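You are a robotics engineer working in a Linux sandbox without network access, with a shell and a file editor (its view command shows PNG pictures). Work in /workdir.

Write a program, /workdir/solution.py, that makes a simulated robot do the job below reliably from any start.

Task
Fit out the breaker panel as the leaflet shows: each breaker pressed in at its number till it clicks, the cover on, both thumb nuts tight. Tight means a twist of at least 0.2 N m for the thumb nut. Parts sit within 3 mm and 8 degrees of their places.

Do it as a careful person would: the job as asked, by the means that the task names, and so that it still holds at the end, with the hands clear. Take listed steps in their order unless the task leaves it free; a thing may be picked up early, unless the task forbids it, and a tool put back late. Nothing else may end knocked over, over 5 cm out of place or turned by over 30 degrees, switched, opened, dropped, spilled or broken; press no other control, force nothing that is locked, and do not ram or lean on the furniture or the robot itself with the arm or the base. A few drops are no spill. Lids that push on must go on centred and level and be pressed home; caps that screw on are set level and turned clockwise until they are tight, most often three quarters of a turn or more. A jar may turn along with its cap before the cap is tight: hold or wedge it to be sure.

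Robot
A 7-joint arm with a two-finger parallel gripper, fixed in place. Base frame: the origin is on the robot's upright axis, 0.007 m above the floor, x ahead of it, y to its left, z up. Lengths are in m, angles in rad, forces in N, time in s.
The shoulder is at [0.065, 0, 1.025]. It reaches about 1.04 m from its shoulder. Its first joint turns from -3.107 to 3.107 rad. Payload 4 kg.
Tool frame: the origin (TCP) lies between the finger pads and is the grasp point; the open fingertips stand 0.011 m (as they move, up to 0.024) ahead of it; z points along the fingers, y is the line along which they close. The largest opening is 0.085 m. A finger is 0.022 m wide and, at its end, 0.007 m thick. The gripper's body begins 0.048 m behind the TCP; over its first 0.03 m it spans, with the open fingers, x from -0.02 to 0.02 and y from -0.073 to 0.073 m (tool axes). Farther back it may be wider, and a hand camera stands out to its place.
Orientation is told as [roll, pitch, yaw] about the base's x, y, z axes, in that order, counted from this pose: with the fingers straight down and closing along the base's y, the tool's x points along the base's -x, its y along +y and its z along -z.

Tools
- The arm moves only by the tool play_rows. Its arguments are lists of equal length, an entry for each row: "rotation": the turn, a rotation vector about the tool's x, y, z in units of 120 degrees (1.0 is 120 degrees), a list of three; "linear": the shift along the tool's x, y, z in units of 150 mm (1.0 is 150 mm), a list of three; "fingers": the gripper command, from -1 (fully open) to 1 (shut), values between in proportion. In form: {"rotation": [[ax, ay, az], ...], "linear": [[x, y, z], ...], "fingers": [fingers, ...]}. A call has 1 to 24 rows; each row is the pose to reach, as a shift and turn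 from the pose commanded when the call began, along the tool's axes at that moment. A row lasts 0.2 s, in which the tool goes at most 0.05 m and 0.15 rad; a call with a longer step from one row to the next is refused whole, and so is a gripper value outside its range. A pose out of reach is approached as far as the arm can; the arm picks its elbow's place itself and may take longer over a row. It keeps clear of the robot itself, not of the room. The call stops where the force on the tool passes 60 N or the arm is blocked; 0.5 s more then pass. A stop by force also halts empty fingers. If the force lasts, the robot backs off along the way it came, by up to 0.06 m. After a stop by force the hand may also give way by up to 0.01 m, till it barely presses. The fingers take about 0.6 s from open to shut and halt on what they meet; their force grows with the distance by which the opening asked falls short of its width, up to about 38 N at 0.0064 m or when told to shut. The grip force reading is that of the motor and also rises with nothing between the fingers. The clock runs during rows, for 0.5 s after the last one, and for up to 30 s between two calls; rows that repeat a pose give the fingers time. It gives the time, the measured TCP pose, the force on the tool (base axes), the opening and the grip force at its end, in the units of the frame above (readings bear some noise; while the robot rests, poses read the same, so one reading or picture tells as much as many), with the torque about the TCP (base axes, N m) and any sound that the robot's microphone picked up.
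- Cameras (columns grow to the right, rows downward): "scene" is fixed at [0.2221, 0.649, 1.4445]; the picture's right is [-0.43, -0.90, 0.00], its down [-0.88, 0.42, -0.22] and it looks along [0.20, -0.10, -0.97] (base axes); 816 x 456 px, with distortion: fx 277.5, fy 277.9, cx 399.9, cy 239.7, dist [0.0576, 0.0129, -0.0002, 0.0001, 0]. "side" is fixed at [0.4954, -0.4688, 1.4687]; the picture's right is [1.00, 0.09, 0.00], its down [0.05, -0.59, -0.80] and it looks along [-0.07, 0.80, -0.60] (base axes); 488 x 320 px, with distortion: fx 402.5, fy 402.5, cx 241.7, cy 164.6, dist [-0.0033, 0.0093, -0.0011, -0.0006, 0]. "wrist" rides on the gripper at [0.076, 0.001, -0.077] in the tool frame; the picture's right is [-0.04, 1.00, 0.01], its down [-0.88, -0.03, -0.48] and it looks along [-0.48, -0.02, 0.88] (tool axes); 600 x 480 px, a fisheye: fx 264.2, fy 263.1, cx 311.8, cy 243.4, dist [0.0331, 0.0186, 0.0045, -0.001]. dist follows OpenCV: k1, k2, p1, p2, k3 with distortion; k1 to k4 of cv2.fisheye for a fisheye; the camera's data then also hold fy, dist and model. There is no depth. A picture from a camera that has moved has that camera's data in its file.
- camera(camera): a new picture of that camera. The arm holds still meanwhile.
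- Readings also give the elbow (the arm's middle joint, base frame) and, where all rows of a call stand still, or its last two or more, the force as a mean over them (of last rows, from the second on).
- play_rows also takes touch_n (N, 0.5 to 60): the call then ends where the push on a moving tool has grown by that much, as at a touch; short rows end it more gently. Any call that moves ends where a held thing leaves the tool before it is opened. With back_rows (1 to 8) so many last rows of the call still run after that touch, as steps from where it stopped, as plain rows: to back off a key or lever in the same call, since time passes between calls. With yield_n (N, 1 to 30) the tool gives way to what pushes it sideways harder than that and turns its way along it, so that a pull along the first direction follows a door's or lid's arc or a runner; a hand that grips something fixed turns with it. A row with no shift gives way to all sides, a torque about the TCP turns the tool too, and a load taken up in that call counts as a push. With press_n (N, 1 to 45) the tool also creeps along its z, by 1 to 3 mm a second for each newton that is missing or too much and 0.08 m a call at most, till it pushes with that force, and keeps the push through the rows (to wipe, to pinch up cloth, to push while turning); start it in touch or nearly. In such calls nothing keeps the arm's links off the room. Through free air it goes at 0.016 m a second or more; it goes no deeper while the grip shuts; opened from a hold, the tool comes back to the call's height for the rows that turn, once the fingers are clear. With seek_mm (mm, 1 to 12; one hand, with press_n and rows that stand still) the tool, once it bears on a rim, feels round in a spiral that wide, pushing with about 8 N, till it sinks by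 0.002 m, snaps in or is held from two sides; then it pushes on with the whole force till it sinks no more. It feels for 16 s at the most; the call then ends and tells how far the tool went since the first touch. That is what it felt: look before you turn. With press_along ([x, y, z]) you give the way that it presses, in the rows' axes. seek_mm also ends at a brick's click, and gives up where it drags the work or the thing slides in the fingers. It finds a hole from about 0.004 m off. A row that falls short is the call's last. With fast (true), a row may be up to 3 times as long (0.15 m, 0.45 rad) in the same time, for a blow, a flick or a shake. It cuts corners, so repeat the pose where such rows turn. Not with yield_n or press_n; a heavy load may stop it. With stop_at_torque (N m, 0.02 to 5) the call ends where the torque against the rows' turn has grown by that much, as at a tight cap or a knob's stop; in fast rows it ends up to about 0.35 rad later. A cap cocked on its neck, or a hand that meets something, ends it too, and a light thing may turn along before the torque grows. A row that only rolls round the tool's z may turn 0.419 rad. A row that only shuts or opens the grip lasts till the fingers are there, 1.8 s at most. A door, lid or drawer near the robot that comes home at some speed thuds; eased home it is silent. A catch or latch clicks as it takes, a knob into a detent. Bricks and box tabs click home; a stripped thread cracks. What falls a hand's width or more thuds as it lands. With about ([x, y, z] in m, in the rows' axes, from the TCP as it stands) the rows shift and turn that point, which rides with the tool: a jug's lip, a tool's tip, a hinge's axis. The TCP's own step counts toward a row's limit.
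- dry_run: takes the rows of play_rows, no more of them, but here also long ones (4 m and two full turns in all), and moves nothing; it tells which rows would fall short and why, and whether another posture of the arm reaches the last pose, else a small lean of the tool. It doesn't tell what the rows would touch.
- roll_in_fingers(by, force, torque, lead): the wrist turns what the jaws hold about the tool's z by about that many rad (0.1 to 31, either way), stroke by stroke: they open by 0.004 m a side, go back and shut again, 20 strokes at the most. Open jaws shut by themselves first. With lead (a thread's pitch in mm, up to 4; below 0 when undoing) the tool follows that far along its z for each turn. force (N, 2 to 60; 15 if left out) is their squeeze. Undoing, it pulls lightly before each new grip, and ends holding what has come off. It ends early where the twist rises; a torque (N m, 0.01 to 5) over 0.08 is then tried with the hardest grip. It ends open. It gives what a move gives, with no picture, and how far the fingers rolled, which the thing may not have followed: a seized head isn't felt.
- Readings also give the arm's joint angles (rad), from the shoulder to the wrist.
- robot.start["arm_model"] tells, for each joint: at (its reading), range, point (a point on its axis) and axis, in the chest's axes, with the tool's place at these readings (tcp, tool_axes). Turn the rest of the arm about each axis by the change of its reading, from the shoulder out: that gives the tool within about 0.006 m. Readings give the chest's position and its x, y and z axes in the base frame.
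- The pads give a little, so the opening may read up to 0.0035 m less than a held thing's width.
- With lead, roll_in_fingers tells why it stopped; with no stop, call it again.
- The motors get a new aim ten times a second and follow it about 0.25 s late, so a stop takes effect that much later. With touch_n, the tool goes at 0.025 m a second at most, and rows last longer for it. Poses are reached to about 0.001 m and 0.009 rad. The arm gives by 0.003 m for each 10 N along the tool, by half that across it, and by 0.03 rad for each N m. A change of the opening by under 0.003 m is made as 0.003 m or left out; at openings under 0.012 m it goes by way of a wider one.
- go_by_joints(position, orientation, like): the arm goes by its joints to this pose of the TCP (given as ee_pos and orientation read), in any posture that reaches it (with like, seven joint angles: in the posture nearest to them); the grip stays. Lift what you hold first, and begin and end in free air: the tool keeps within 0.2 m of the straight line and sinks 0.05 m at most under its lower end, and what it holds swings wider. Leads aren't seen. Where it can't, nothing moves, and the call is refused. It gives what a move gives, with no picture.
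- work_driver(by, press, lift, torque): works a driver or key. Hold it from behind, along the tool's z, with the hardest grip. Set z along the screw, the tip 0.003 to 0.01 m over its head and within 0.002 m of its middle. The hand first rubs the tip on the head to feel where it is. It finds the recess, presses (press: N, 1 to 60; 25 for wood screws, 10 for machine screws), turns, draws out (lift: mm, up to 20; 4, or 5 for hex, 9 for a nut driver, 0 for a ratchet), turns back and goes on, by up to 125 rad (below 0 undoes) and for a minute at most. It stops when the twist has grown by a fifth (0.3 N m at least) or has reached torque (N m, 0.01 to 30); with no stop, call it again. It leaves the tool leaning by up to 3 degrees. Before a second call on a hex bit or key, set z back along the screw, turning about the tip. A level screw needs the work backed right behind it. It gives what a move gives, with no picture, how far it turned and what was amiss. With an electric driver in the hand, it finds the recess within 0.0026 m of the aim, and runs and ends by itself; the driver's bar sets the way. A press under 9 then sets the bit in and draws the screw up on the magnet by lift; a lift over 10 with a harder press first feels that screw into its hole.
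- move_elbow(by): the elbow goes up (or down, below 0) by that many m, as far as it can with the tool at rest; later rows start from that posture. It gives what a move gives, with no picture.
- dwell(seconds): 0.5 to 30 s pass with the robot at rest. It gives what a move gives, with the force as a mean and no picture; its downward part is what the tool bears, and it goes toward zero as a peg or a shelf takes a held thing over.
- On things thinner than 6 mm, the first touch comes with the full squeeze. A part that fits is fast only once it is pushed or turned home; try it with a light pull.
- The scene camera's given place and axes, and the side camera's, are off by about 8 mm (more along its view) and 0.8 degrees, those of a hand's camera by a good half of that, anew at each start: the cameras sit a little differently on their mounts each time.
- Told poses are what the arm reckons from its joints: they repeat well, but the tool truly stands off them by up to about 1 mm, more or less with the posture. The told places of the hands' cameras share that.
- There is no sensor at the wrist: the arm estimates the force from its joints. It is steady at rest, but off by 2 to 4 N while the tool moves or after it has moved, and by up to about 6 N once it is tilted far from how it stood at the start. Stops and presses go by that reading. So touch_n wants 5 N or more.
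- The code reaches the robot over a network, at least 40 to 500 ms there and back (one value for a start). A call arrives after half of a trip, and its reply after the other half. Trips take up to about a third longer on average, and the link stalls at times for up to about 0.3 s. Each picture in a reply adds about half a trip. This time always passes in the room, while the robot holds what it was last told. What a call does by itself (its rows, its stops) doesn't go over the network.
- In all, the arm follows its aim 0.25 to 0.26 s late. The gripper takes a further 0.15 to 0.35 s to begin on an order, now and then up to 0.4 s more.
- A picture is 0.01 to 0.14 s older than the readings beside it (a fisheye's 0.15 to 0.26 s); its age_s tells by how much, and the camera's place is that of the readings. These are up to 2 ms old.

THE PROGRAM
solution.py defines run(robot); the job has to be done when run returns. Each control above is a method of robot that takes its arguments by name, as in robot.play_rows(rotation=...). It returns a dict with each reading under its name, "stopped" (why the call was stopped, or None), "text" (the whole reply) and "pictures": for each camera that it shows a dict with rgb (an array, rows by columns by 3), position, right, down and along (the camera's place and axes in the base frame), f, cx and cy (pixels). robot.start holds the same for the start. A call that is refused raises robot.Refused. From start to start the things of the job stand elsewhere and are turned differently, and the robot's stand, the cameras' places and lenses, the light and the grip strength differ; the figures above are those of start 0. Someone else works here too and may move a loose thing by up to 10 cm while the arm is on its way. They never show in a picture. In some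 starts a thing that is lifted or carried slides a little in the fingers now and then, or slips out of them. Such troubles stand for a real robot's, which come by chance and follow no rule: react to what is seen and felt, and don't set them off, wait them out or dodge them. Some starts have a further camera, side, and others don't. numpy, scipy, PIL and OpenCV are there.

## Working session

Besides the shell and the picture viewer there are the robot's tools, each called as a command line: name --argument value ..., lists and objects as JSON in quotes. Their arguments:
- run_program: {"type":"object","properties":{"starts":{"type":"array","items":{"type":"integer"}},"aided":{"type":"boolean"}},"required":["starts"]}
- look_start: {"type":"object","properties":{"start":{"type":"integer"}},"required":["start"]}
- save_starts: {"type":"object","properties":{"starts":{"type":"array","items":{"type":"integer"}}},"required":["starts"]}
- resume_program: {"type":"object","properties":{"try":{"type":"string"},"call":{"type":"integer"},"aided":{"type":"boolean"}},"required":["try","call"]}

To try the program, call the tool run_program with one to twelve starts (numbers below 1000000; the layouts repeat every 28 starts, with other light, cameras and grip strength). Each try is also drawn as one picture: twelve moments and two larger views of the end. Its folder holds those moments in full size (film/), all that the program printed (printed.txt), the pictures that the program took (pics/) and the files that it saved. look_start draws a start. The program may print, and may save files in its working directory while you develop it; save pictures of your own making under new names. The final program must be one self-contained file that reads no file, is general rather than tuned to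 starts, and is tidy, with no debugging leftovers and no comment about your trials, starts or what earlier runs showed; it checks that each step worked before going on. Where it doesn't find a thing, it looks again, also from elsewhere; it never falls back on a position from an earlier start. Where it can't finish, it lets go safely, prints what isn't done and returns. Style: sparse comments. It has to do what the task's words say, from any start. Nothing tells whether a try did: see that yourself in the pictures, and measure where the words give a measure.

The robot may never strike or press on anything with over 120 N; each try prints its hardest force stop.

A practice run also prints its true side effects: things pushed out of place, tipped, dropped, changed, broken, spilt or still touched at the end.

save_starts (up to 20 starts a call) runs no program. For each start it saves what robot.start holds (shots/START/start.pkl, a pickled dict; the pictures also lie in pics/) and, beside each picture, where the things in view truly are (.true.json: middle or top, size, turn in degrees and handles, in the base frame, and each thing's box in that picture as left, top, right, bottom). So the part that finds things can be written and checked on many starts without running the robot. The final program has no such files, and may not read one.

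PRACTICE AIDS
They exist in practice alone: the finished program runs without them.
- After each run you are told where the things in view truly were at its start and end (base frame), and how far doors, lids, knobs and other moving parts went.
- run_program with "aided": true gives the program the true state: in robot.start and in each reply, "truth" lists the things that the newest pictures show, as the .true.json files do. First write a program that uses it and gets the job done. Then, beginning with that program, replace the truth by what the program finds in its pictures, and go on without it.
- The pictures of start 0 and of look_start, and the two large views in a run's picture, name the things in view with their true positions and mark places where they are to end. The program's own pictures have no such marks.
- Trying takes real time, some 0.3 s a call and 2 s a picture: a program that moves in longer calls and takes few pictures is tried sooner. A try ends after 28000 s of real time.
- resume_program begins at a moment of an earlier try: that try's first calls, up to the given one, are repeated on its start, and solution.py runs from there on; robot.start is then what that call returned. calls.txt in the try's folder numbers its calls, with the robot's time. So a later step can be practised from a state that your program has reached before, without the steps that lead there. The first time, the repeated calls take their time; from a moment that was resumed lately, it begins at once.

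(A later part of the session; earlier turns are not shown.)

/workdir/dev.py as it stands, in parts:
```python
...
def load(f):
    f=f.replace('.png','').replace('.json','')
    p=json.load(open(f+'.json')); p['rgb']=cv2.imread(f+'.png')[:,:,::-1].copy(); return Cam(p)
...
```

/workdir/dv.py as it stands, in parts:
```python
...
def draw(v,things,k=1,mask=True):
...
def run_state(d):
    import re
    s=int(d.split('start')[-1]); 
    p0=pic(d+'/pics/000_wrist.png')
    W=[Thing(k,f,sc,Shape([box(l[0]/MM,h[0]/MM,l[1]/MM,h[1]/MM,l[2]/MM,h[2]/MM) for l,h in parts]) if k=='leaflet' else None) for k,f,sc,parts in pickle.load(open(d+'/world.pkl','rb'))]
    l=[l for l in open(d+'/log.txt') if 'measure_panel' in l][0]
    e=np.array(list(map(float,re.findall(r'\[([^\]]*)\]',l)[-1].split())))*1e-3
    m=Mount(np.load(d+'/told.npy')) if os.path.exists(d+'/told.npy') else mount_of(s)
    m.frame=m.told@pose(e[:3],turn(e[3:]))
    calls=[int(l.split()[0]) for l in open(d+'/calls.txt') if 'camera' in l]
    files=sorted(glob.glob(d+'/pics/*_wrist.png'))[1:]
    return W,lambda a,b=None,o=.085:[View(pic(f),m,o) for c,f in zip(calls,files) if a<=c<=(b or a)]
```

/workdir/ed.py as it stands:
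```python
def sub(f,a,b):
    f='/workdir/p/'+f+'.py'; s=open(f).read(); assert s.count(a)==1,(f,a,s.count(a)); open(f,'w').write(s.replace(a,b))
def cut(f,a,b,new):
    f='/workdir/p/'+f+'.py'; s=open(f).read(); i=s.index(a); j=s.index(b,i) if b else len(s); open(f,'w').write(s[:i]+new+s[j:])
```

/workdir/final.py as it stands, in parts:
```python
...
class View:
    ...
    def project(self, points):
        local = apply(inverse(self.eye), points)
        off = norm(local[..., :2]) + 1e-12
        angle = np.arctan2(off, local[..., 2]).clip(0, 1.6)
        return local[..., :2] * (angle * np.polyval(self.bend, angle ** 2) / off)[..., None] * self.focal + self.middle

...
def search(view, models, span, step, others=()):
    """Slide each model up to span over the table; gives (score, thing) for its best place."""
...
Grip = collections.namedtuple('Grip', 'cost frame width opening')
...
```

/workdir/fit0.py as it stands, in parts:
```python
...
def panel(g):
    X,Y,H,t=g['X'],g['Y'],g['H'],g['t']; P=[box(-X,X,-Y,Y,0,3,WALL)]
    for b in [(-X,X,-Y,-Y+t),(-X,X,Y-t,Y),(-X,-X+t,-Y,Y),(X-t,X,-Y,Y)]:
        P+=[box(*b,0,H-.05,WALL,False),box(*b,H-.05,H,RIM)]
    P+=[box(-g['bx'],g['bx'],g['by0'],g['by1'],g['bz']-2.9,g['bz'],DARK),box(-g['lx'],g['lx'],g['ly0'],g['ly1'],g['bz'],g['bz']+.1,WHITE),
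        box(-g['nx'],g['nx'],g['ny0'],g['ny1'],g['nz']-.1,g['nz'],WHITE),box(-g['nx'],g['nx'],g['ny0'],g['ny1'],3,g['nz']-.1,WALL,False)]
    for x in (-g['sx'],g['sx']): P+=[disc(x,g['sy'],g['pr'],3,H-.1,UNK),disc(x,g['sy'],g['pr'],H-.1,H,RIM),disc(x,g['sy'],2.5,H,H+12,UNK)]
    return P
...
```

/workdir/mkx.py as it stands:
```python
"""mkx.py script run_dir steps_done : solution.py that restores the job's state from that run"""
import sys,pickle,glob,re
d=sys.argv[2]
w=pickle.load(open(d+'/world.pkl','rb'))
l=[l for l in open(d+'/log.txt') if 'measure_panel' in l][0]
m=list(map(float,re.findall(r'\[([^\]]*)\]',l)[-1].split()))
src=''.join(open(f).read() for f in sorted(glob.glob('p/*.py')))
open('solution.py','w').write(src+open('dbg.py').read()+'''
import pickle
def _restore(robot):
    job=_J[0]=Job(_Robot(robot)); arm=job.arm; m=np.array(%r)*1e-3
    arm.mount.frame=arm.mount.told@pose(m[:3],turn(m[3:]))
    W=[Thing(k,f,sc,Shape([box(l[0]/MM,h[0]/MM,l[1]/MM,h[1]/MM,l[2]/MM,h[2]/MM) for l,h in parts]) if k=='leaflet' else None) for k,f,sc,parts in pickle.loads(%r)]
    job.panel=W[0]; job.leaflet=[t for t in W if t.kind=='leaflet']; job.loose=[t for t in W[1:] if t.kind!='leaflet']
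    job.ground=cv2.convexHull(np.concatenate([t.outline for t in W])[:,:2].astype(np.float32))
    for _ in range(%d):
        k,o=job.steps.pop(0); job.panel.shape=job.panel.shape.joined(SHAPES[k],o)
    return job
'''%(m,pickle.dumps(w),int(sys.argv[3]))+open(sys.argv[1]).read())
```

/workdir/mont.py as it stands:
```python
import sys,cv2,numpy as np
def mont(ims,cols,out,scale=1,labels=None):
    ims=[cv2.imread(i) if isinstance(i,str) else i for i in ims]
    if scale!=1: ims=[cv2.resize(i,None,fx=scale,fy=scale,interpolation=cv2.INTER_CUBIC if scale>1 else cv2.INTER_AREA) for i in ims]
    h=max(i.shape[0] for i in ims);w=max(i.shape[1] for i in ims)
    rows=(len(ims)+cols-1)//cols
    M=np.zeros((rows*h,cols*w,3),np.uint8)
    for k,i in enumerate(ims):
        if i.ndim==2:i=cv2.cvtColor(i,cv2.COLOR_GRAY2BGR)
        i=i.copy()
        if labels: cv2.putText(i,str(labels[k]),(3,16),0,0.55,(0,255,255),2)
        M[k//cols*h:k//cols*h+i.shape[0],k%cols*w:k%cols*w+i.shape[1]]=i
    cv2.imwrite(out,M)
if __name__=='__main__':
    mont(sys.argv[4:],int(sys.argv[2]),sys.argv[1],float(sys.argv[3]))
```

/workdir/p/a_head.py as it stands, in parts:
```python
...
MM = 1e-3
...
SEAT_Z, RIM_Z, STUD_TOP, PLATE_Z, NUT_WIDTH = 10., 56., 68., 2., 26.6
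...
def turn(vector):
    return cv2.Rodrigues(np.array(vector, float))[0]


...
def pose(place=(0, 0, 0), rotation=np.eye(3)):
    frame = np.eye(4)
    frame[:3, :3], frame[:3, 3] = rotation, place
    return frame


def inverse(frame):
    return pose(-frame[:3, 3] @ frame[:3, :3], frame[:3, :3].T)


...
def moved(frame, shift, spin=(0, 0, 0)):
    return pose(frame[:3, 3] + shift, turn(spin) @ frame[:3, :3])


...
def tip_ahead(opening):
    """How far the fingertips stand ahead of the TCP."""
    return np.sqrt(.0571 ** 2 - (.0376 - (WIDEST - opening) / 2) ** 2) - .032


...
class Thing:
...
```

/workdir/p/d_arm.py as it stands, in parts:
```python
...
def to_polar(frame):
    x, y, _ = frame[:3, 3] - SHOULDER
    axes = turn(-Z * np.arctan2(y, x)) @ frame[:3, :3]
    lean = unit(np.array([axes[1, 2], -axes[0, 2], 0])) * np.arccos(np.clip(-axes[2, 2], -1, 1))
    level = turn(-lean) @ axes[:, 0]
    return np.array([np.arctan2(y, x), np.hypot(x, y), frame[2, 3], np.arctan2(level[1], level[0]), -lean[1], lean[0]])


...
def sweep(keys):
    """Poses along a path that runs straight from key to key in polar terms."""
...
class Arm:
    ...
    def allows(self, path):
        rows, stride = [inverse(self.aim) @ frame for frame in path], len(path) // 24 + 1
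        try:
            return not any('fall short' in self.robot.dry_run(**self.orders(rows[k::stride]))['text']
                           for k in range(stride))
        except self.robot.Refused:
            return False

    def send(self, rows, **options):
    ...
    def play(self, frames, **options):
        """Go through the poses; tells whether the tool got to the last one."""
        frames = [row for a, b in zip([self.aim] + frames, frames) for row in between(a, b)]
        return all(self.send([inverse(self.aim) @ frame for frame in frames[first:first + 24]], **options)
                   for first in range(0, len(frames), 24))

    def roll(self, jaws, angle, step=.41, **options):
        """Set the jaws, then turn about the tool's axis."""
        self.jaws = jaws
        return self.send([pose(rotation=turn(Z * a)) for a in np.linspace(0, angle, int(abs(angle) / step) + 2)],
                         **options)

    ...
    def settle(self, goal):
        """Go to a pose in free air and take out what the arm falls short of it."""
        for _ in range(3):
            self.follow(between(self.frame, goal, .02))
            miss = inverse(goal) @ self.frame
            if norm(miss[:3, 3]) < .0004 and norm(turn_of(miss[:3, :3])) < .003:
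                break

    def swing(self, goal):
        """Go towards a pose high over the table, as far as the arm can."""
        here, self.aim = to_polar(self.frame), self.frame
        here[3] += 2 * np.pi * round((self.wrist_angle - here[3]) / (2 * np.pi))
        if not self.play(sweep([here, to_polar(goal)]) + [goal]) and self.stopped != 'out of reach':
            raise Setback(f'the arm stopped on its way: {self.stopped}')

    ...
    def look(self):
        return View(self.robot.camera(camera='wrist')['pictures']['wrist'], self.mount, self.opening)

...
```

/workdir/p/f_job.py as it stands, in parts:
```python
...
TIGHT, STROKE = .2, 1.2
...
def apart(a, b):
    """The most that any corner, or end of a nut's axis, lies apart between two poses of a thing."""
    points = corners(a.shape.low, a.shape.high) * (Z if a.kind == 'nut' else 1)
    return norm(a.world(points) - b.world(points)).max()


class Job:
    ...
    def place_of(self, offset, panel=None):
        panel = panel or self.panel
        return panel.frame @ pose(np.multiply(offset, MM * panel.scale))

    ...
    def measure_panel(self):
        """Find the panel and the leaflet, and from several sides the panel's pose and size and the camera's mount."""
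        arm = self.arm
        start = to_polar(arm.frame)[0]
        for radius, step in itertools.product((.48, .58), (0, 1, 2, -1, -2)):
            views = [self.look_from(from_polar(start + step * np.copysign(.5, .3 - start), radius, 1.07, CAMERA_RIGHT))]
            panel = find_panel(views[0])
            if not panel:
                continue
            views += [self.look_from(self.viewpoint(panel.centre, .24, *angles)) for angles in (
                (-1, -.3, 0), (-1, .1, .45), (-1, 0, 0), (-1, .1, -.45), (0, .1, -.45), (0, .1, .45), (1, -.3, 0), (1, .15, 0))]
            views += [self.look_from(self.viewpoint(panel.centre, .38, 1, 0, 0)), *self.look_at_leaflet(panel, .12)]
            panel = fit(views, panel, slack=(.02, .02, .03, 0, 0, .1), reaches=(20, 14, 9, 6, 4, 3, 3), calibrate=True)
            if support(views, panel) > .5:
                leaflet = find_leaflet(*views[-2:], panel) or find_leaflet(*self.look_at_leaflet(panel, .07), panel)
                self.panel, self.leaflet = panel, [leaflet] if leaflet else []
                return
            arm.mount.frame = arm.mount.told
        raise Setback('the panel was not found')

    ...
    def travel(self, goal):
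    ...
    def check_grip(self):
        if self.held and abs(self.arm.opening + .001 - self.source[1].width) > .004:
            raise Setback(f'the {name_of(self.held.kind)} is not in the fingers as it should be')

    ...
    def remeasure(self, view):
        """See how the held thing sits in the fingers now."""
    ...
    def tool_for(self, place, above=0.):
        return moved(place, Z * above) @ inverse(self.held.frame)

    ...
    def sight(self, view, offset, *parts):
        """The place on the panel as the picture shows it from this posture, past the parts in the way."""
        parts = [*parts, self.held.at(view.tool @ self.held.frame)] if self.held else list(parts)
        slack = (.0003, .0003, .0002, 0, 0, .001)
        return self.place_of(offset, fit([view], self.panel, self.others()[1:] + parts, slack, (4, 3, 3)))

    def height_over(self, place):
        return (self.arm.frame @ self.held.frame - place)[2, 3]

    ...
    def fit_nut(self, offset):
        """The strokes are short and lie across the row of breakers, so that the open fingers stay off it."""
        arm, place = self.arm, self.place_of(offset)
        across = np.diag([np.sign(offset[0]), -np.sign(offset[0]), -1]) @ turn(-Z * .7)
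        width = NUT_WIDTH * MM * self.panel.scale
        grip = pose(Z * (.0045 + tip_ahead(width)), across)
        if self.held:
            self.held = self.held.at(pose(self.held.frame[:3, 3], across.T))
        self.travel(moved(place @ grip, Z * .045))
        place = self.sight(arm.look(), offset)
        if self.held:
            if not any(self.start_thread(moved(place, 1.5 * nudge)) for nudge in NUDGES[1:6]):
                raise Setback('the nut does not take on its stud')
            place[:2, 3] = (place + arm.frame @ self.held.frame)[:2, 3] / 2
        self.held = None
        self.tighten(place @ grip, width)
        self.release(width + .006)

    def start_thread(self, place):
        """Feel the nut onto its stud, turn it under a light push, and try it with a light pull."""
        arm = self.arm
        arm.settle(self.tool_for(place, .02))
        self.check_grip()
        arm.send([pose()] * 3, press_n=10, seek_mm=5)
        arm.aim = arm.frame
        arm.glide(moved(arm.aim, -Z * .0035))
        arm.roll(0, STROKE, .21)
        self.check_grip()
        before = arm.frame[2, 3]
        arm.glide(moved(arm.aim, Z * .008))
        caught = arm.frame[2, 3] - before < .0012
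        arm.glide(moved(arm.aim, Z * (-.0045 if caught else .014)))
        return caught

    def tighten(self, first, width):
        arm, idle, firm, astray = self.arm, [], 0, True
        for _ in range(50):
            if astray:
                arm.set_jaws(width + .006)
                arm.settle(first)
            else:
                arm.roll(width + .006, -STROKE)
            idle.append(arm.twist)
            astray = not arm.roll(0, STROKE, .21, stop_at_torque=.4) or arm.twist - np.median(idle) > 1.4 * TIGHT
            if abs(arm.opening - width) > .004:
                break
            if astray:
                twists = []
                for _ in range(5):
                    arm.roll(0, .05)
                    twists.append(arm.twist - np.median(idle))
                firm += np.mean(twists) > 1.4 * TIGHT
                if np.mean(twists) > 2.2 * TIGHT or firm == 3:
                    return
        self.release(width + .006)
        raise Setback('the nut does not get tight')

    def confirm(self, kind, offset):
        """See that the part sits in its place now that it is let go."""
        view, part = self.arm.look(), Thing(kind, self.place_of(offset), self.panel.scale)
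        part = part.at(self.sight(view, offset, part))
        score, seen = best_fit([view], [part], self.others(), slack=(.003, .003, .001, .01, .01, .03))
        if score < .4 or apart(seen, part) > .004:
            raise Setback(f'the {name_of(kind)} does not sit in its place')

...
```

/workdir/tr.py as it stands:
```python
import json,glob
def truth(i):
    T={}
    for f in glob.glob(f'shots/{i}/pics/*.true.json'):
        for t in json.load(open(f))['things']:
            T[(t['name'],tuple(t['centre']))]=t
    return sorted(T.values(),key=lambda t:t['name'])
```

View /workdir/runs/022_start4/film.png

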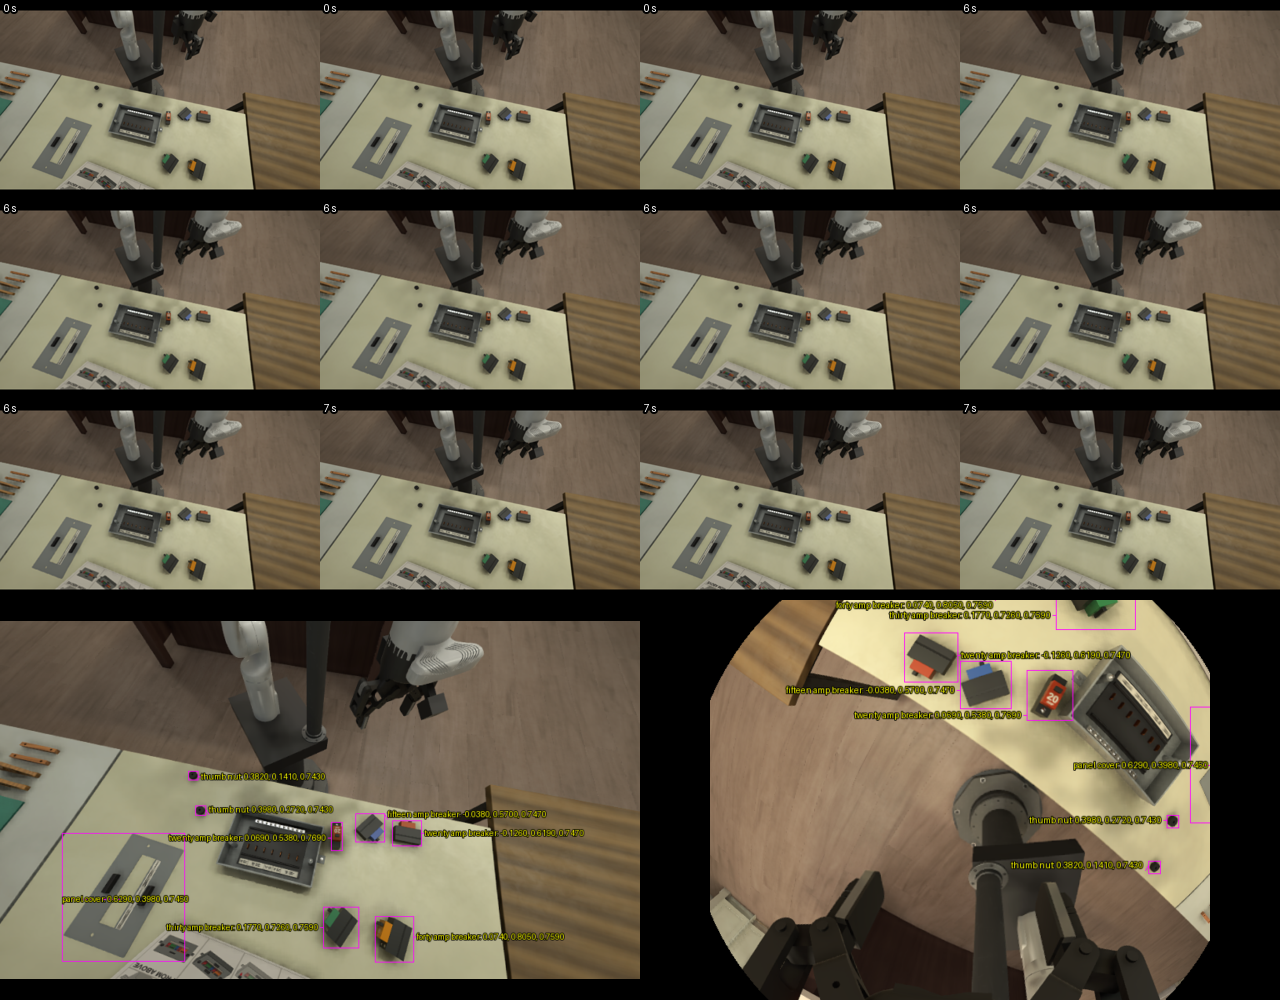

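```bash
cd /workdir && cat > lg.py <<'E'
import sys,re,pickle
d=sys.argv[1]; a=int(sys.argv[2]); b=int(sys.argv[3]) if len(sys.argv)>3 else 99999
for l in open(f'runs/{d}/log.txt'):
    n=int(re.search(r'#(\d+)',l).group(1))
    if a<=n<=b and not re.search(r' (sight|settle|survey None)|SETBACK in pick: the .* not where',l): print(re.sub(r'; the commanded.*?ee_pos','',re.sub(r'leaflet \[.*','',l.strip()))[:170])
E
for s in 0 2 3 6 9 10 11; do echo $s $(grep -h DROP runs/022_start$s/log.txt); done; grep -h confirm runs/022*/log.txt | python -c "
import sys,re,numpy as np,collections
R=collections.defaultdict(list)
for l in sys.stdin:
    m=re.search(r'confirm (\w+) ([\d.]+) \[(.*)\]',l); R[m.group(1)].append([float(m.group(2))]+list(map(float,m.group(3).split())))
for k,v in R.items(): v=np.array(v); print(k,len(v),v.min(0),v.max(0))"; grep -h -B2 press_again runs/022*/log.txt | cut -c1-150 | head
```

```text
0 #94 DROP 40 15/31 #319 DROP 15 10/17 #581 DROP cover 12/14 #696 DROP nut 14/28 #749 DROP nut 12/26
2 #428 DROP 20 8/14
3 #93 DROP 40 29/36 #258 DROP 20 26/37 #588 DROP cover 11/14 #669 DROP nut 13/22 #768 DROP nut 9/14
6 #92 DROP 40 14/29 #363 DROP 15 7/11 #624 DROP cover 20/32 #721 DROP nut 20/27 #775 DROP nut 15/27
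9 #73 DROP 40 7/8 #127 DROP 40 4/5 #555 DROP cover 9/16 #638 DROP nut 26/28
10 #98 DROP 40 24/35 #392 DROP 30 9/13 #606 DROP cover 8/13
11 #94 DROP 40 8/10 #811 DROP cover 9/14
40 11 [ 0.83 -0.8  -0.4   0.1  -1.2  -2.4  -2.9 ] [0.94 0.8  0.6  1.9  3.1  3.3  7.4 ]
20 21 [ 0.82 -0.2  -0.4   0.2  -2.6  -4.8  -2.4 ] [ 0.93  0.5   0.7   1.    4.1   0.7  12.6 ]
15 11 [  0.84  -0.    -0.6    0.4   -2.7   -6.3  -13.1 ] [ 0.91  0.5   0.8   1.4   3.9   0.8  11.9 ]
30 11 [  0.82  -0.2   -1.4   -0.2   -1.7   -5.3  -10.8 ] [ 0.87  0.9   0.5   2.    6.6  -0.1   5.7 ]
cover 9 [  0.77  -0.7   -0.7   -0.5  -14.    -3.9  -10.6 ] [ 0.93  1.6   0.7   1.3  -0.3   5.1   4.6 ]
nut 11 [ 0.73 -0.8  -0.4  -0.3  -0.7  -0.4  -7.3 ] [0.83 2.2  0.7  0.6  0.7  0.7  3.2 ]
#418 t659 sight [-0.1 -0.2 -0.1 0. 0. 0.2] 
#418 t659 confirm 15 0.9 [ 0.3 -0. 0.7 2.8 -3.3 -1.1] 
#442 t702 press_again 1 
--
#407 t737 sight [-0.1 -0.4 -0.1 0. 0. 0.2] 
#407 t737 confirm 15 0.89 [ 0.1 -0.2 0.4 0.9 -3.7 11.9] 
#432 t787 press_again 1 
--
#334 t486 sight [-0. 0.3 0.4 0. 0. 0. ] 
#334 t486 confirm 15 0.86 [ 0. 0.5 1.1 2.6 -4.7 5.8] 
```

```bash
cd /workdir && python lg.py 022_start11 811 1130 | head -40; echo; python lg.py 022_start0 749 900 | head -20
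```

```text
#811 DROP cover 9/14
#828 t1452 find 6 [nut 0.87 nut 0.87] 7s
#849 t1490 find 6 [nut 0.87 nut 0.87 cover 0.65] 23s
#849 t1490 survey [cover [0.621 0.108 0.799] 0.9 nut [0.43 -0.119 0.752] 1.0 nut [0.437 -0.023 0.752] 1.0 
#851 t1490 plan cover c1.1 w0.012 o0.034 [ 0.21 0.53 0.85 -1.98 -0.42 0.39] -> None
#856 t1522 close_look cover [0.2 0.81] [ 0.5 -0. -0. 0. 0.5 -0.8]
#864 t1535 pick 0.0123 0.85 [-0.2 -0.1 -0. -4. 2.4 -2.6] [ 0.2 1.1 0.5 0.9 -0.6 1.8 -1.6]
#868 t1540 remeasure [0.81 0.87] [ 0.9 -0.1 0.4 -4. -0.8 1.9]
#870 t1542 remeasure [0.87 0.87] [ 0.8 -0.2 0.4 -7.2 2.5 2.6]
#874 play_rows {stopped: "stopped in row 6: the force on the tool changed by as much as was asked: [0.4539 0.2001 0.8327] contact_force: [-0.6 0.4 -2.3] opening: 0.0123}
#875 t1548 remeasure [0.79 0.81] [ -0.2 -0. 0.2 -10.1 0.2 2.1]
#878 t1554 confirm cover 0.82 [ -0.3 0.7 1.3 -14. -0.4 -1. ]
#879 t1554 plan nut c0.4 w0.027 o0.049 [-0.06 0.38 0.77 0.06 0. 0. ] -> None
#882 t1559 close_look nut [0.88 0.76] [ 0.5 -0.3 0.1 0. 0. -45.4]
#890 t1571 pick 0.0276 0.77 [-1.3 -0.1 0.1 -0.5 3.3 0.5] [ 0.1 0.6 0.2 2.1 -0.2 0.5 0.3]
#901 t1604 start_thread True [ -3.8 2.6 12.1 7.6 -1.4 -1204.1]
#904 play_rows {ee_pos: [0.5259 0.3326 0.8328] contact_force: [-1.3 1.4 1.1] opening: 0.0331 heard: thud thud}
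#906 play_rows {stopped: stopped in row 2: the torque grew by the amount asked: [0.5239 0.33 0.8324] contact_force: [-1.2 0.2 0.2] opening: 0.0056}
#908 SETBACK in tighten: the nut does not get tight
#924 t1642 find 6 [nut 0.88]
#944 t1673 find 6 [nut 0.88] 37s
#956 t1718 find 12 [nut 0.88] 5s
#976 t1753 find 6 [nut 0.88] 33s
#988 t1803 find 18 [nut 0.88] 7s
#988 t1803 survey [nut [0.43 -0.119 0.752] 1.0 
#990 t1803 plan nut c0.4 w0.027 o0.049 [-0.31 0.39 0.77 0.27 0. 0. ] -> None
#995 t1819 close_look nut [0.89 0.76] [-0.4 0.2 0.1 0. 0. -6. ]
#1003 t1832 pick 0.0272 0.77 [-0.4 -0.2 0.7 -8.5 -1.8 1.1] [-0.2 0.6 0.2 2. -0.2 0.6 0.5]
#1014 t1865 start_thread True [ -0. -1.1 4.6 10.2 18. -1223.3]
#1081 play_rows {stopped: stopped in row 3: the torque grew by the amount asked: [0.5236 0.3303 0.8335] contact_force: [-1.8 1.0 0.4] opening: 0.0272}
#1091 play_rows {stopped: stopped in row 3: the torque grew by the amount asked: [0.5236 0.3307 0.8324] contact_force: [-1.4 -0.6 0.0] opening: 0.0272}
#1096 t2059 tighten None [0.24 0.14 0.17 -0.02 0.15 0.22 -0.06 0.06 0.23 0.34 -0.06 0.3 0.13 0.36 0.32 0.44 -0.1 0.74 0.77 0.76 0.64 0.75] 46 None
#1099 t2062 confirm nut 0.82 [-0.5 0.7 0.2 -0.2 -0.2 1.2]
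#1099 SETBACK in plan: no nut is seen
#1115 t2088 find 6 []

#749 DROP nut 12/26
#767 t1268 find 6 [nut 0.86]
#787 t1299 find 6 [nut 0.86 nut 0.56] 36s
#787 t1299 survey [nut [0.539 0.078 0.74] 1.0 nut [-0.1 0.638 0.745] 0.0 
#788 t1299 plan nut c0.0 w0.026 o0.048 [ 0.16 0.49 0.76 -0.15 0. 0. ] -> None
#791 t1335 close_look nut [0.87 0.76] [ 0. -0. 0.1 0. 0. 51.1]
#799 t1347 pick 0.0259 0.74 [-0.3 -0. 0.3 -2.8 -5.4 -3.8] [ 0. 0.7 -0.2 1.7 0.2 0.7 -0.3]
#812 t1382 start_thread True [ -0.5 0.6 4.8 -1.3 2. -1204.5]
#883 play_rows {stopped: stopped in row 4: the torque grew by the amount asked: [0.3541 0.5122 0.8178] contact_force: [2.5 0.5 -1.0] opening: 0.0259}
#893 play_rows {stopped: stopped in row 4: the torque grew by the amount asked: [0.3538 0.5121 0.8179] contact_force: [0.9 -0.8 0.7] opening: 0.0259}
```

```bash
cd /workdir && sed -n 888,906p runs/022_start11/calls.txt | tr '\n' ';'; echo; grep -h start_thread runs/02*/log.txt runs/016*/log.txt | cut -d' ' -f4- | sed 's/ *-1[12][0-9.]*\]//' | tr '\n' ';'; cat > t8.py <<'E'
from dv import *
W,V=run_state('runs/022_start11')
vs=V(885,895,.0276)+V(1000,1008,.0272)
cv2.imwrite('v/o.png',np.hstack([cv2.resize((255*(v.rgb[250:390,240:400,::-1]/255)**.7).astype(np.uint8),None,fx=2,fy=2,interpolation=cv2.INTER_CUBIC) for v in vs]))
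E
python t8.py
```

```text
888 1569.3 s play_rows;889 1569.6 s camera;890 1571.3 s play_rows;891 1571.7 s dry_run;892 1577.3 s play_rows;893 1577.6 s camera;894 1579.1 s play_rows;895 1580.3 s play_rows;896 1581.4 s play_rows;897 1599.2 s play_rows;898 1600.2 s play_rows;899 1602.3 s play_rows;900 1603.4 s play_rows;901 1604.3 s play_rows;902 1606.3 s play_rows;903 1609.1 s play_rows;904 1610.2 s play_rows;905 1611.4 s play_rows;906 1613.2 s play_rows;
True [ 0.2 0.7 6.1 5.2 -9.1 ;True [ 1.3 -0.8 6.2 -4.8 -5.8 -1204. ] ;True [ -0.6 1. 5.5 -2.6 5.1 ;True [ 0.3 0.3 5.7 7.6 -1.4 ;True [ -0.7 0.2 6.3 2.6 -5.1 ;True [ 0.3 -1. 6.2 6.7 8.1 ;True [ -0.6 0.5 4.6 -0.2 2.1 ;True [ 0.2 -0.2 4.9 7.6 -1.3 ;True [ 0.3 -0. 3.4 1.8 3.4 ;True [ 0.1 -0.5 5.1 -1.7 -4.4 ;True [ 0.2 -0.3 2.1 1.6 5.5 ;True [ 1.4 -0.5 5.7 1.8 -7.3 ;True [ 0. -0.8 3.8 -27.3 -27.2 ;True [ 0.8 0. 4.3 2.3 -1.9 -1201. ] ;True [ -0.5 0.6 4.8 -1.3 2. ;True [ -0.9 -0.7 6.1 -3.4 1.8 ;True [ 0.2 -0.3 5.6 -4.1 -1.5 ;True [ -3.8 2.6 12.1 7.6 -1.4 ;True [ -0. -1.1 4.6 10.2 18. ;True [ -0.9 -0. 7.2 0. 0. ;True [ 0.5 -0.3 7.4 -2.6 -5.6 ;True [ -0.5 0.6 5.2 -4.8 4.9 ;True [ 0.4 1.3 4.8 3.8 4.7 ;True [ 0.1 0.6 5.7 -0.5 5.3 ;True [ 2.7 -0.3 5.3 -0.9 9.5 ;True [ -0.8 -1. 4.6 -15. 0.4 ;False [ 0.7 1. 4.3 -6.3 9. ;start_thread: the arm stopped on its way: stopped in row 10: the held thing left the tool; the commanded pose is now the measured one;False [ -4.2 -6.5 33.4 -2.2 0.8 ;False [ -3.1 -6.5 31.9 0.3 -3.2 ;False [ -3.7 -7.3 30.6 -2.3 1.9 ;False [ -3.2 -7.6 30.6 0. 0. ;False [ -5.4 0.4 30.5 0.4 -4.2 ;False [ -6.1 2.8 29.1 -2.1 -0.2 ;False [ -3.8 3.6 29.9 5.1 2.7 ;False [ -3.2 -6. 27.6 -3.9 -3.6 ;False [ -3.9 3.6 27.4 -4.8 -4.8 ;False [ -2.7 2. 27.8 -6.6 -8.2 ;True [ 0.1 0.8 5.8 11.8 10.7 ;True [ 0.5 -0.5 5.9 -5.1 -25.1 ;False [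 -0.6 1. 5.3 3.5 7.8 ;True [ -1.7 -0.2 4.8 -2.3 1.9 ;True [ 0.7 1.8 4.9 2.4 7.7 ;
```

View /workdir/v/o.png

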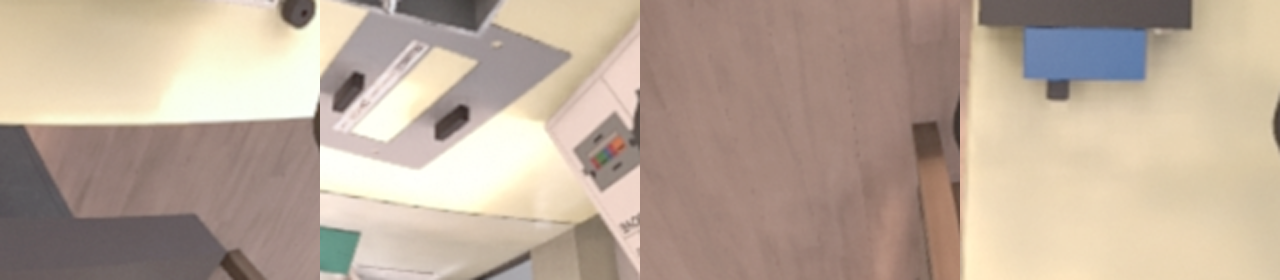

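```bash
cd /workdir && sed -i "s|files=sorted(glob.glob(d+'/pics/\*_wrist.png'))\[1:\]|files=sorted(glob.glob(d+'/pics/*_wrist.png'),key=lambda f:int(os.path.basename(f).split('_')[0]))[1:]|" dv.py && sed -i 's/250:390,240:400/210:370,230:390/' t8.py && python t8.py
```

```text
(no output)
```

View /workdir/v/o.png

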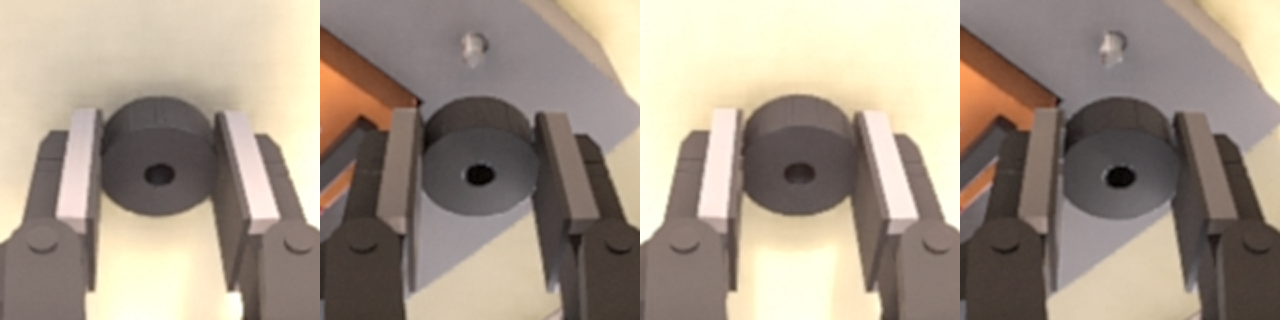

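```bash
cd /workdir && grep -A4 'plan nut' runs/020_start43/log.txt | cut -c1-100 | head -5; cat > x1.py <<'E'
def run(robot):
    job=_restore(robot); arm=job.arm; arm.jaws=0
    offset=job.steps[0][1]; place=job.place_of(offset)
    across = np.diag([np.sign(offset[0]), -np.sign(offset[0]), -1]) @ turn(-Z * .7)
    width = NUT_WIDTH * MM * job.panel.scale
    job.held=Thing('nut',inverse(pose(Z * (.004 + tip_ahead(width)), across)),job.panel.scale); job.source=(arm.frame,Grip(0,None,width,width+.01))
    job.loose=[]
    v=arm.look(); job.remeasure(v); place=job.sight(v,offset)
    def st(t): print(t,(1e3*(arm.frame@job.held.frame-place)[:3,3]).round(1),arm.force)
    for off in (.009,0):
        arm.settle(job.tool_for(moved(place,X*off),.02)); st('over')
        arm.send([pose()] * 3, press_n=10, seek_mm=2 if off else 5); st('seek'); r=arm.robot.last
        print({k:v for k,v in r.items() if k not in('text','orientation','joint angles','ft_torque','clock','gripper_force','elbow','chest position','chest axes','pictures','ee_pos')})
        arm.send([pose()]*2); st('rest')
        arm.send([pose(Z*.0035)]); st('down')
        arm.roll(0,STROKE,.21); st('rolled')
        for k in range(7): arm.send([pose(-Z*.002)]); st(f'up{2*k+2}')
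E
python mkx.py x1.py runs/020_start43 6
```

```text
#365 t476 plan nut c0.5 w0.025 o0.047 [0.77 0.38 0.76 0.06 0. 0. ] -> None 
#368 t480 close_look nut [0.82 0.69] [ 1. 0.1 0.1 0. 0. -59.2] 
#376 t491 pick 0.0248 0.55 [-0.1 -0.2 0.8 -0.6 -3. -3.6] [ 0.2 0.7 -0.8 2.1 0.8 0.7 -0.7] 
#379 t496 sight [ 0.4 -0.3 0.1 0. 0. -1.4] 
#382 t499 settle [ 1. 0.4 0.1 0. 1. -4.5] 
```

resume_program --try "020_start43" --call 379

```text
start 43: the program ran to its end; ended at 550 s after 29 calls; force stops 0; side effects: panel nut1 is still touched; picture: runs/023_start43/film.png
truly, at the start (base frame, m): panel cover middle [0.744, 0.267, 0.746], turned -100.0 degrees; forty amp breaker middle [0.216, 0.606, 0.76], turned -80.0 degrees; twenty amp breaker middle [0.155, 0.362, 0.748], turned 18.0 degrees; fifteen amp breaker middle [0.093, 0.463, 0.748], turned 150.0 degrees; thirty amp breaker middle [0.094, 0.716, 0.76], turned 47.0 degrees; twenty amp breaker middle [0.0, 0.55, 0.748], turned 18.0 degrees; thumb nut middle [0.331, 0.26, 0.744], turned 98.0 degrees; thumb nut middle [0.51, 0.078, 0.744], turned -74.0 degrees; leaflet middle [0.494, 0.646, 0.873], turned -53.0 degrees
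truly, at the end (base frame, m): panel cover middle [0.349, 0.397, 0.798], turned -41.0 degrees; forty amp breaker middle [0.304, 0.437, 0.779], turned -41.0 degrees; twenty amp breaker middle [0.331, 0.413, 0.779], turned -41.0 degrees; fifteen amp breaker middle [0.349, 0.398, 0.779], turned -41.0 degrees; thirty amp breaker middle [0.376, 0.374, 0.779], turned -41.0 degrees; twenty amp breaker middle [0.403, 0.351, 0.779], turned -41.0 degrees; thumb nut middle [0.278, 0.484, 0.803], turned 156.0 degrees; thumb nut middle [0.51, 0.078, 0.744], turned -74.0 degrees; leaflet middle [0.494, 0.646, 0.873], turned -53.0 degrees
over [ 8.4  0.6 20.3] [0.9 0.1 2.3]
seek [9.2 1.2 9.7] [-1.  -0.9 10.9]
{'stopped': None, 'contact_force': [-1.0, -0.9, 10.9], 'mean force': [-0.28, -0.44, 9.69], 'opening': 0.0248, "joints allow a turn about the tool's z of": [5.76, -1.92], 'the tool went since the first touch': [0.0005, 0.0003, -0.0006]}
rest [9.2 1.2 9.7] [-0.9 -0.9 10.9]
down [9.3 1.4 9.7] [ 0.2 -2.4 14.9]
rolled [10.  -3.8  5.4] [ 0.4 -7.2 10.6]
up2 [10.4 -2.4  5.7] [ 0.5 -4.   6.7]
up4 [10.  -0.5  5.9] [1.4 0.3 0.9]
up6 [10.   0.3  8. ] [ 1.5 -0.5 -1.3]
up8 [ 8.7  0.4 10.8] [2.4 1.3 1.2]
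up10 [ 9.2  0.3 13. ] [1.4 0.8 0.4]
up12 [ 9.1  0.  15.2] [ 1.2  0.3 -1.1]
up14 [ 9.1 -0.2 16.8] [ 0.7  0.2 -0.7]
over [-0.2 -0.1 19.2] [ 0.4 -0.5  1. ]
seek [-0.1  0.4  4.5] [-0.9  0.4  3.2]
{'stopped': 'stopped in row 3: it sank and bears again, or is held from two sides; the commanded pose is now the measured one', 'contact_force': [-0.9, 0.4, 3.2], 'mean force': [-1.59, -0.63, 9.3], 'opening': 0.0248, "joints allow a turn about the tool's z of": [5.76, -1.92], 'the tool went since the first touch': [0.0, -0.0002, -0.0002], 'stopped in row 3': 'it sank and bears again, or is held from two sides; the commanded pose is now the measured one'}
rest [-0.   0.5  4.5] [-0.8  0.   3. ]
down [-0.1  0.5  4.5] [-1.1 -1.8  8.3]
rolled [-0.3  0.5  4.3] [-0.3 -2.   7.4]
up2 [-0.3  0.5  4.3] [ 0.1 -0.7  3.7]
up4 [-0.4  0.5  4.3] [ 0.4  0.5 -0.3]
up6 [-0.4  0.5  4.3] [ 0.7  1.4 -6.4]
up8 [-0.4  0.5  4.3] [  2.1   3.6 -11. ]
up10 [-0.4  0.5  4.3] [  2.4   4.7 -14.6]
up12 [-0.4  0.5  4.4] [  2.8   5.8 -18.2]
up14 [-0.4  0.5  4.4] [  3.1   6.9 -21.6]
```

```bash
cd /workdir && python - <<'E'
from ed import *
cut('f_job',"        arm.send([pose()] * 3, press_n=10, seek_mm=5)\n","    def tighten","""        arm.send([pose()] * 3, press_n=10, seek_mm=5)
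        if arm.stopped or self.height_over(place) < .007:
            arm.send([pose(Z * .0035)])
            arm.roll(0, STROKE, .21)
            self.check_grip()
            before = arm.frame[2, 3]
            for pull in np.arange(0, .016, .003):
                arm.send([pose(-Z * .003)])
                if arm.frame[2, 3] - before > .0012:
                    break
                if pull > .005 and arm.force[2] < -7:
                    return arm.send([pose(Z * pull)])
        arm.send([pose(-Z * .02)])
        self.remeasure(arm.look())
        return False

""")
sub('f_job',"""        self.travel(moved(place @ grip, Z * .045))
        place = self.sight(arm.look(), offset)
        if self.held:
""","""        self.travel(moved(place @ grip, Z * .045))
        view = arm.look()
        place = self.sight(view, offset)
        if self.held:
            self.remeasure(view)
""")
sub('f_job',"apart(seen, part) > .004","apart(seen, part) > .005")
sub('d_arm',"""        if not self.play(sweep([here, to_polar(goal)]) + [goal]) and self.stopped != 'out of reach':
            raise""","""        path = sweep([here, to_polar(goal)])
        while path and not self.allows(path):
            del path[-3:]
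        if not self.play(path + path[-1:]) and 'force' in self.stopped:
            raise""")
sub('f_job',"start = to_polar(arm.frame)[0]\n","start = np.clip(to_polar(arm.frame)[0], -1, 1)\n")
E
cat >> dv.py <<'E'
def truth_at(d,n,name):
    T=[t for k,t in pickle.load(open(d+'/truth.pkl','rb')) if n-25<=k<=n]; R={}
    for t in T:
        for x in (t['things'] if isinstance(t,dict) else t):
            if name in x['name']: R[tuple(np.round(x['centre'],2))]=(x['centre'],x['yaw'],x.get('tilt'))
    return list(R.values())
def crops(vs,c,things=(),h=55,k=2):
    row=[]
    for v in vs:
        u=(v.project(np.array(c))*k).astype(int).clip(0,[600*k,480*k]); im=np.pad(draw(v,things,k),((h*k,h*k),(h*k,h*k),(0,0))); row.append(im[u[1]:u[1]+2*h*k,u[0]:u[0]+2*h*k])
    row=(row+[0*row[0]]*6)[:6]
    return (255*(np.hstack(row)/255)**.7).astype(np.uint8)
E
python lg.py 022_start3 669 | grep -E 'find|DROP|plan|SETB|survey' | head -16;python lg.py 022_start6 721 | grep -E 'find|DROP|plan|SETB|survey' | head -8; python lg.py 022_start9 638 | grep -E 'find|DROP|plan|SETB|survey' | head -5; python - <<'E'
from dv import *
for s,n in ((0,787),(3,707),(3,806),(6,759),(9,676)): print(s,truth_at(f'runs/022_start{s}',n,'nut'))
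E
```

```text
#669 DROP nut 13/22
#687 t1112 find 6 [nut 0.86]
#707 t1146 find 6 [nut 0.86] 41s
#719 t1192 find 12 [nut 0.86] 8s
#739 t1229 find 6 [nut 0.86] 41s
#751 t1278 find 18 [nut 0.86] 12s
#751 t1278 survey [nut [0.495 -0.005 0.74] 1.0 
#753 t1278 plan nut c0.3 w0.028 o0.050 [-0.01 0.44 0.76 1.54 0. 0. ] -> None
#768 DROP nut 9/14
#786 t1343 find 6 []
#806 t1375 find 6 [nut 0.69] 36s
#818 t1420 find 12 [nut 0.69] 5s
#838 t1454 find 6 [nut 0.69] 28s
#850 t1501 find 18 [nut 0.69] 8s
#850 t1501 survey [nut [0.597 0.201 0.798] 1.0 
#850 SETBACK in plan: there is no way to take the nut
#721 DROP nut 20/27
#739 t1132 find 6 [nut 0.87]
#760 t1161 find 6 [nut 0.87 nut 0.61] 31s
#760 t1161 survey [nut [0.491 0.125 0.756] 1.0 nut [-0.055 0.654 0.762] 0.0 
#761 t1161 plan nut c0.0 w0.028 o0.050 [ 0.28 0.45 0.78 -0.23 0. 0. ] -> None
#775 DROP nut 15/27
#793 t1238 find 6 []
#813 t1266 find 6 [] 33s
#638 DROP nut 26/28
#656 t1019 find 6 [nut 0.85]
#676 t1048 find 6 [nut 0.85 nut 0.8] 50s
#676 t1048 survey [nut [0.4 -0.202 0.743] 1.0 nut [0.658 0.216 0.749] 0.0 
#678 t1048 plan nut c0.4 w0.028 o0.050 [-0.54 0.4 0.76 -0.21 0. 0. ] -> None
0 [([0.404, 0.418, 0.812], 47.0, 0), ([0.539, 0.078, 0.741], -164.0, 0)]
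3 [([0.495, -0.005, 0.74], 7.0, 0), ([1.051, -0.364, 0.74], -117.0, 0)]
3 []
6 [([0.401, 0.408, 0.833], 11.0, 0), ([0.491, 0.126, 0.757], -131.0, 0)]
9 [([0.657, 0.215, 0.749], 167.0, 90), ([0.399, -0.202, 0.744], -47.0, 0)]
```

```bash
cd /workdir && cat > t8.py <<'E'
from dv import *
R=[]
for s,a,b,c in ((0,768,787,[0.404, 0.418, 0.812]),(3,787,806,[.597,.201,.798]),(6,740,760,[0.401, 0.408, 0.833]),(6,794,813,[0.467, 0.327, 0.833]),(9,657,676,[0.657, 0.215, 0.749])):
    W,V=run_state(f'runs/022_start{s}'); R.append(crops(V(a,b),c,h=45))
cv2.imwrite('v/o.png',np.vstack(R))
E
python t8.py; python - <<'E'
from dv import *
for n in (850,900,961): print(truth_at('runs/022_start3',n,'nut'))
E
```

```text
[]
[]
[]
```

View /workdir/v/o.png

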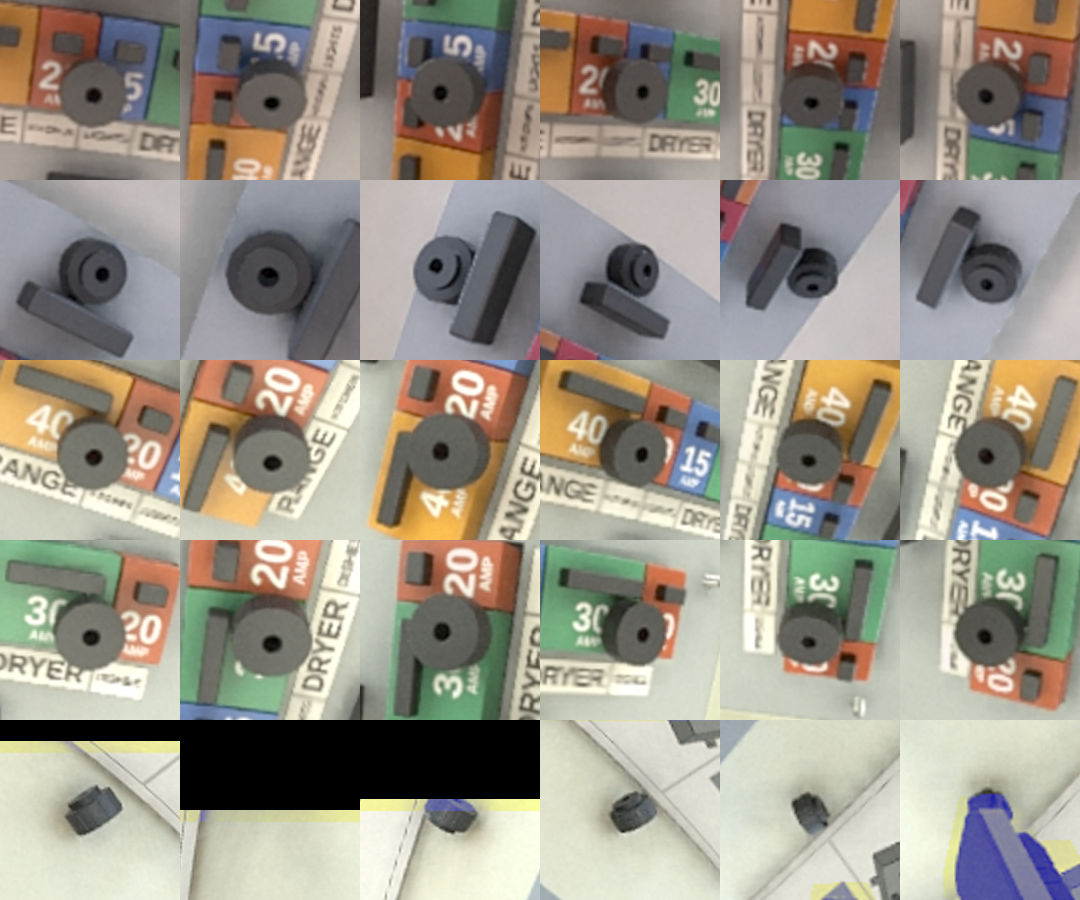

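```bash
cd /workdir && python lg.py 022_start2 428 | grep -E 'DROP|plan|SETB|survey' | cut -c1-110; python lg.py 022_start10 606 | grep -E 'find|DROP|plan|SETB|survey' | head -6; cat > t8.py <<'E'
from dv import *
print(truth_at('runs/022_start2',466,'twenty'),truth_at('runs/022_start10',645,'cover'))
W,V=run_state('runs/022_start2'); a=crops(V(447,470),[0.193, 0.472, 0.775],h=100,k=1)
W,V=run_state('runs/022_start10'); b=crops(V(625,646),[0.607, 0.305, 0.797],h=200,k=1)
cv2.imwrite('v/o.png',np.vstack([a,cv2.resize(b,None,fx=.5,fy=.5,interpolation=cv2.INTER_AREA)]))
E
python t8.py
```

```text
#428 DROP 20 8/14
#477 t709 survey [20 [0.256 0.438 0.747] 0.0 cover [0.582 0.173 0.744] 1.0 nut [0.407 0.09 0.743] 1.0 nut [0.3
#477 SETBACK in plan: there is no way to take the 20 A breaker
#515 t777 survey [20 [0.755 -0.116 0.832] -0.9 cover [0.582 0.173 0.744] 1.0 nut [0.407 0.09 0.743] 1.0 nut [0
#517 t777 plan 20 c5.0 w0.070 o0.085 [-0.18 0.71 0.85 0.62 0.36 0.97] -> 0 [ 0.37 0.39 0.76 -1.55 -0.01 0.47]
#520 SETBACK in close_look: the 20 A breaker is not where it was
#558 t881 survey [20 [0.816 -0.232 0.739] -0.3 cover [0.582 0.173 0.744] 1.0 nut [0.407 0.09 0.743] 1.0 nut [0
#558 SETBACK in plan: there is no way to take the 20 A breaker
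#606 DROP cover 8/13
#623 t882 find 6 [nut 0.79 nut 0.78 nut 0.57] 12s
#644 t919 find 6 [nut 0.79 nut 0.78 nut 0.57] 32s
#656 t963 find 12 [nut 0.79 nut 0.78 nut 0.57] 13s
#677 t1002 find 6 [nut 0.79 nut 0.78 nut 0.57] 32s
#689 t1050 find 18 [nut 0.79 nut 0.78 nut 0.57] 20s
[([0.272, 0.435, 0.779], -45.0, 0), ([0.193, 0.472, 0.775], -50.0, 16)] [([0.607, 0.305, 0.797], -65.0, 19)]
```

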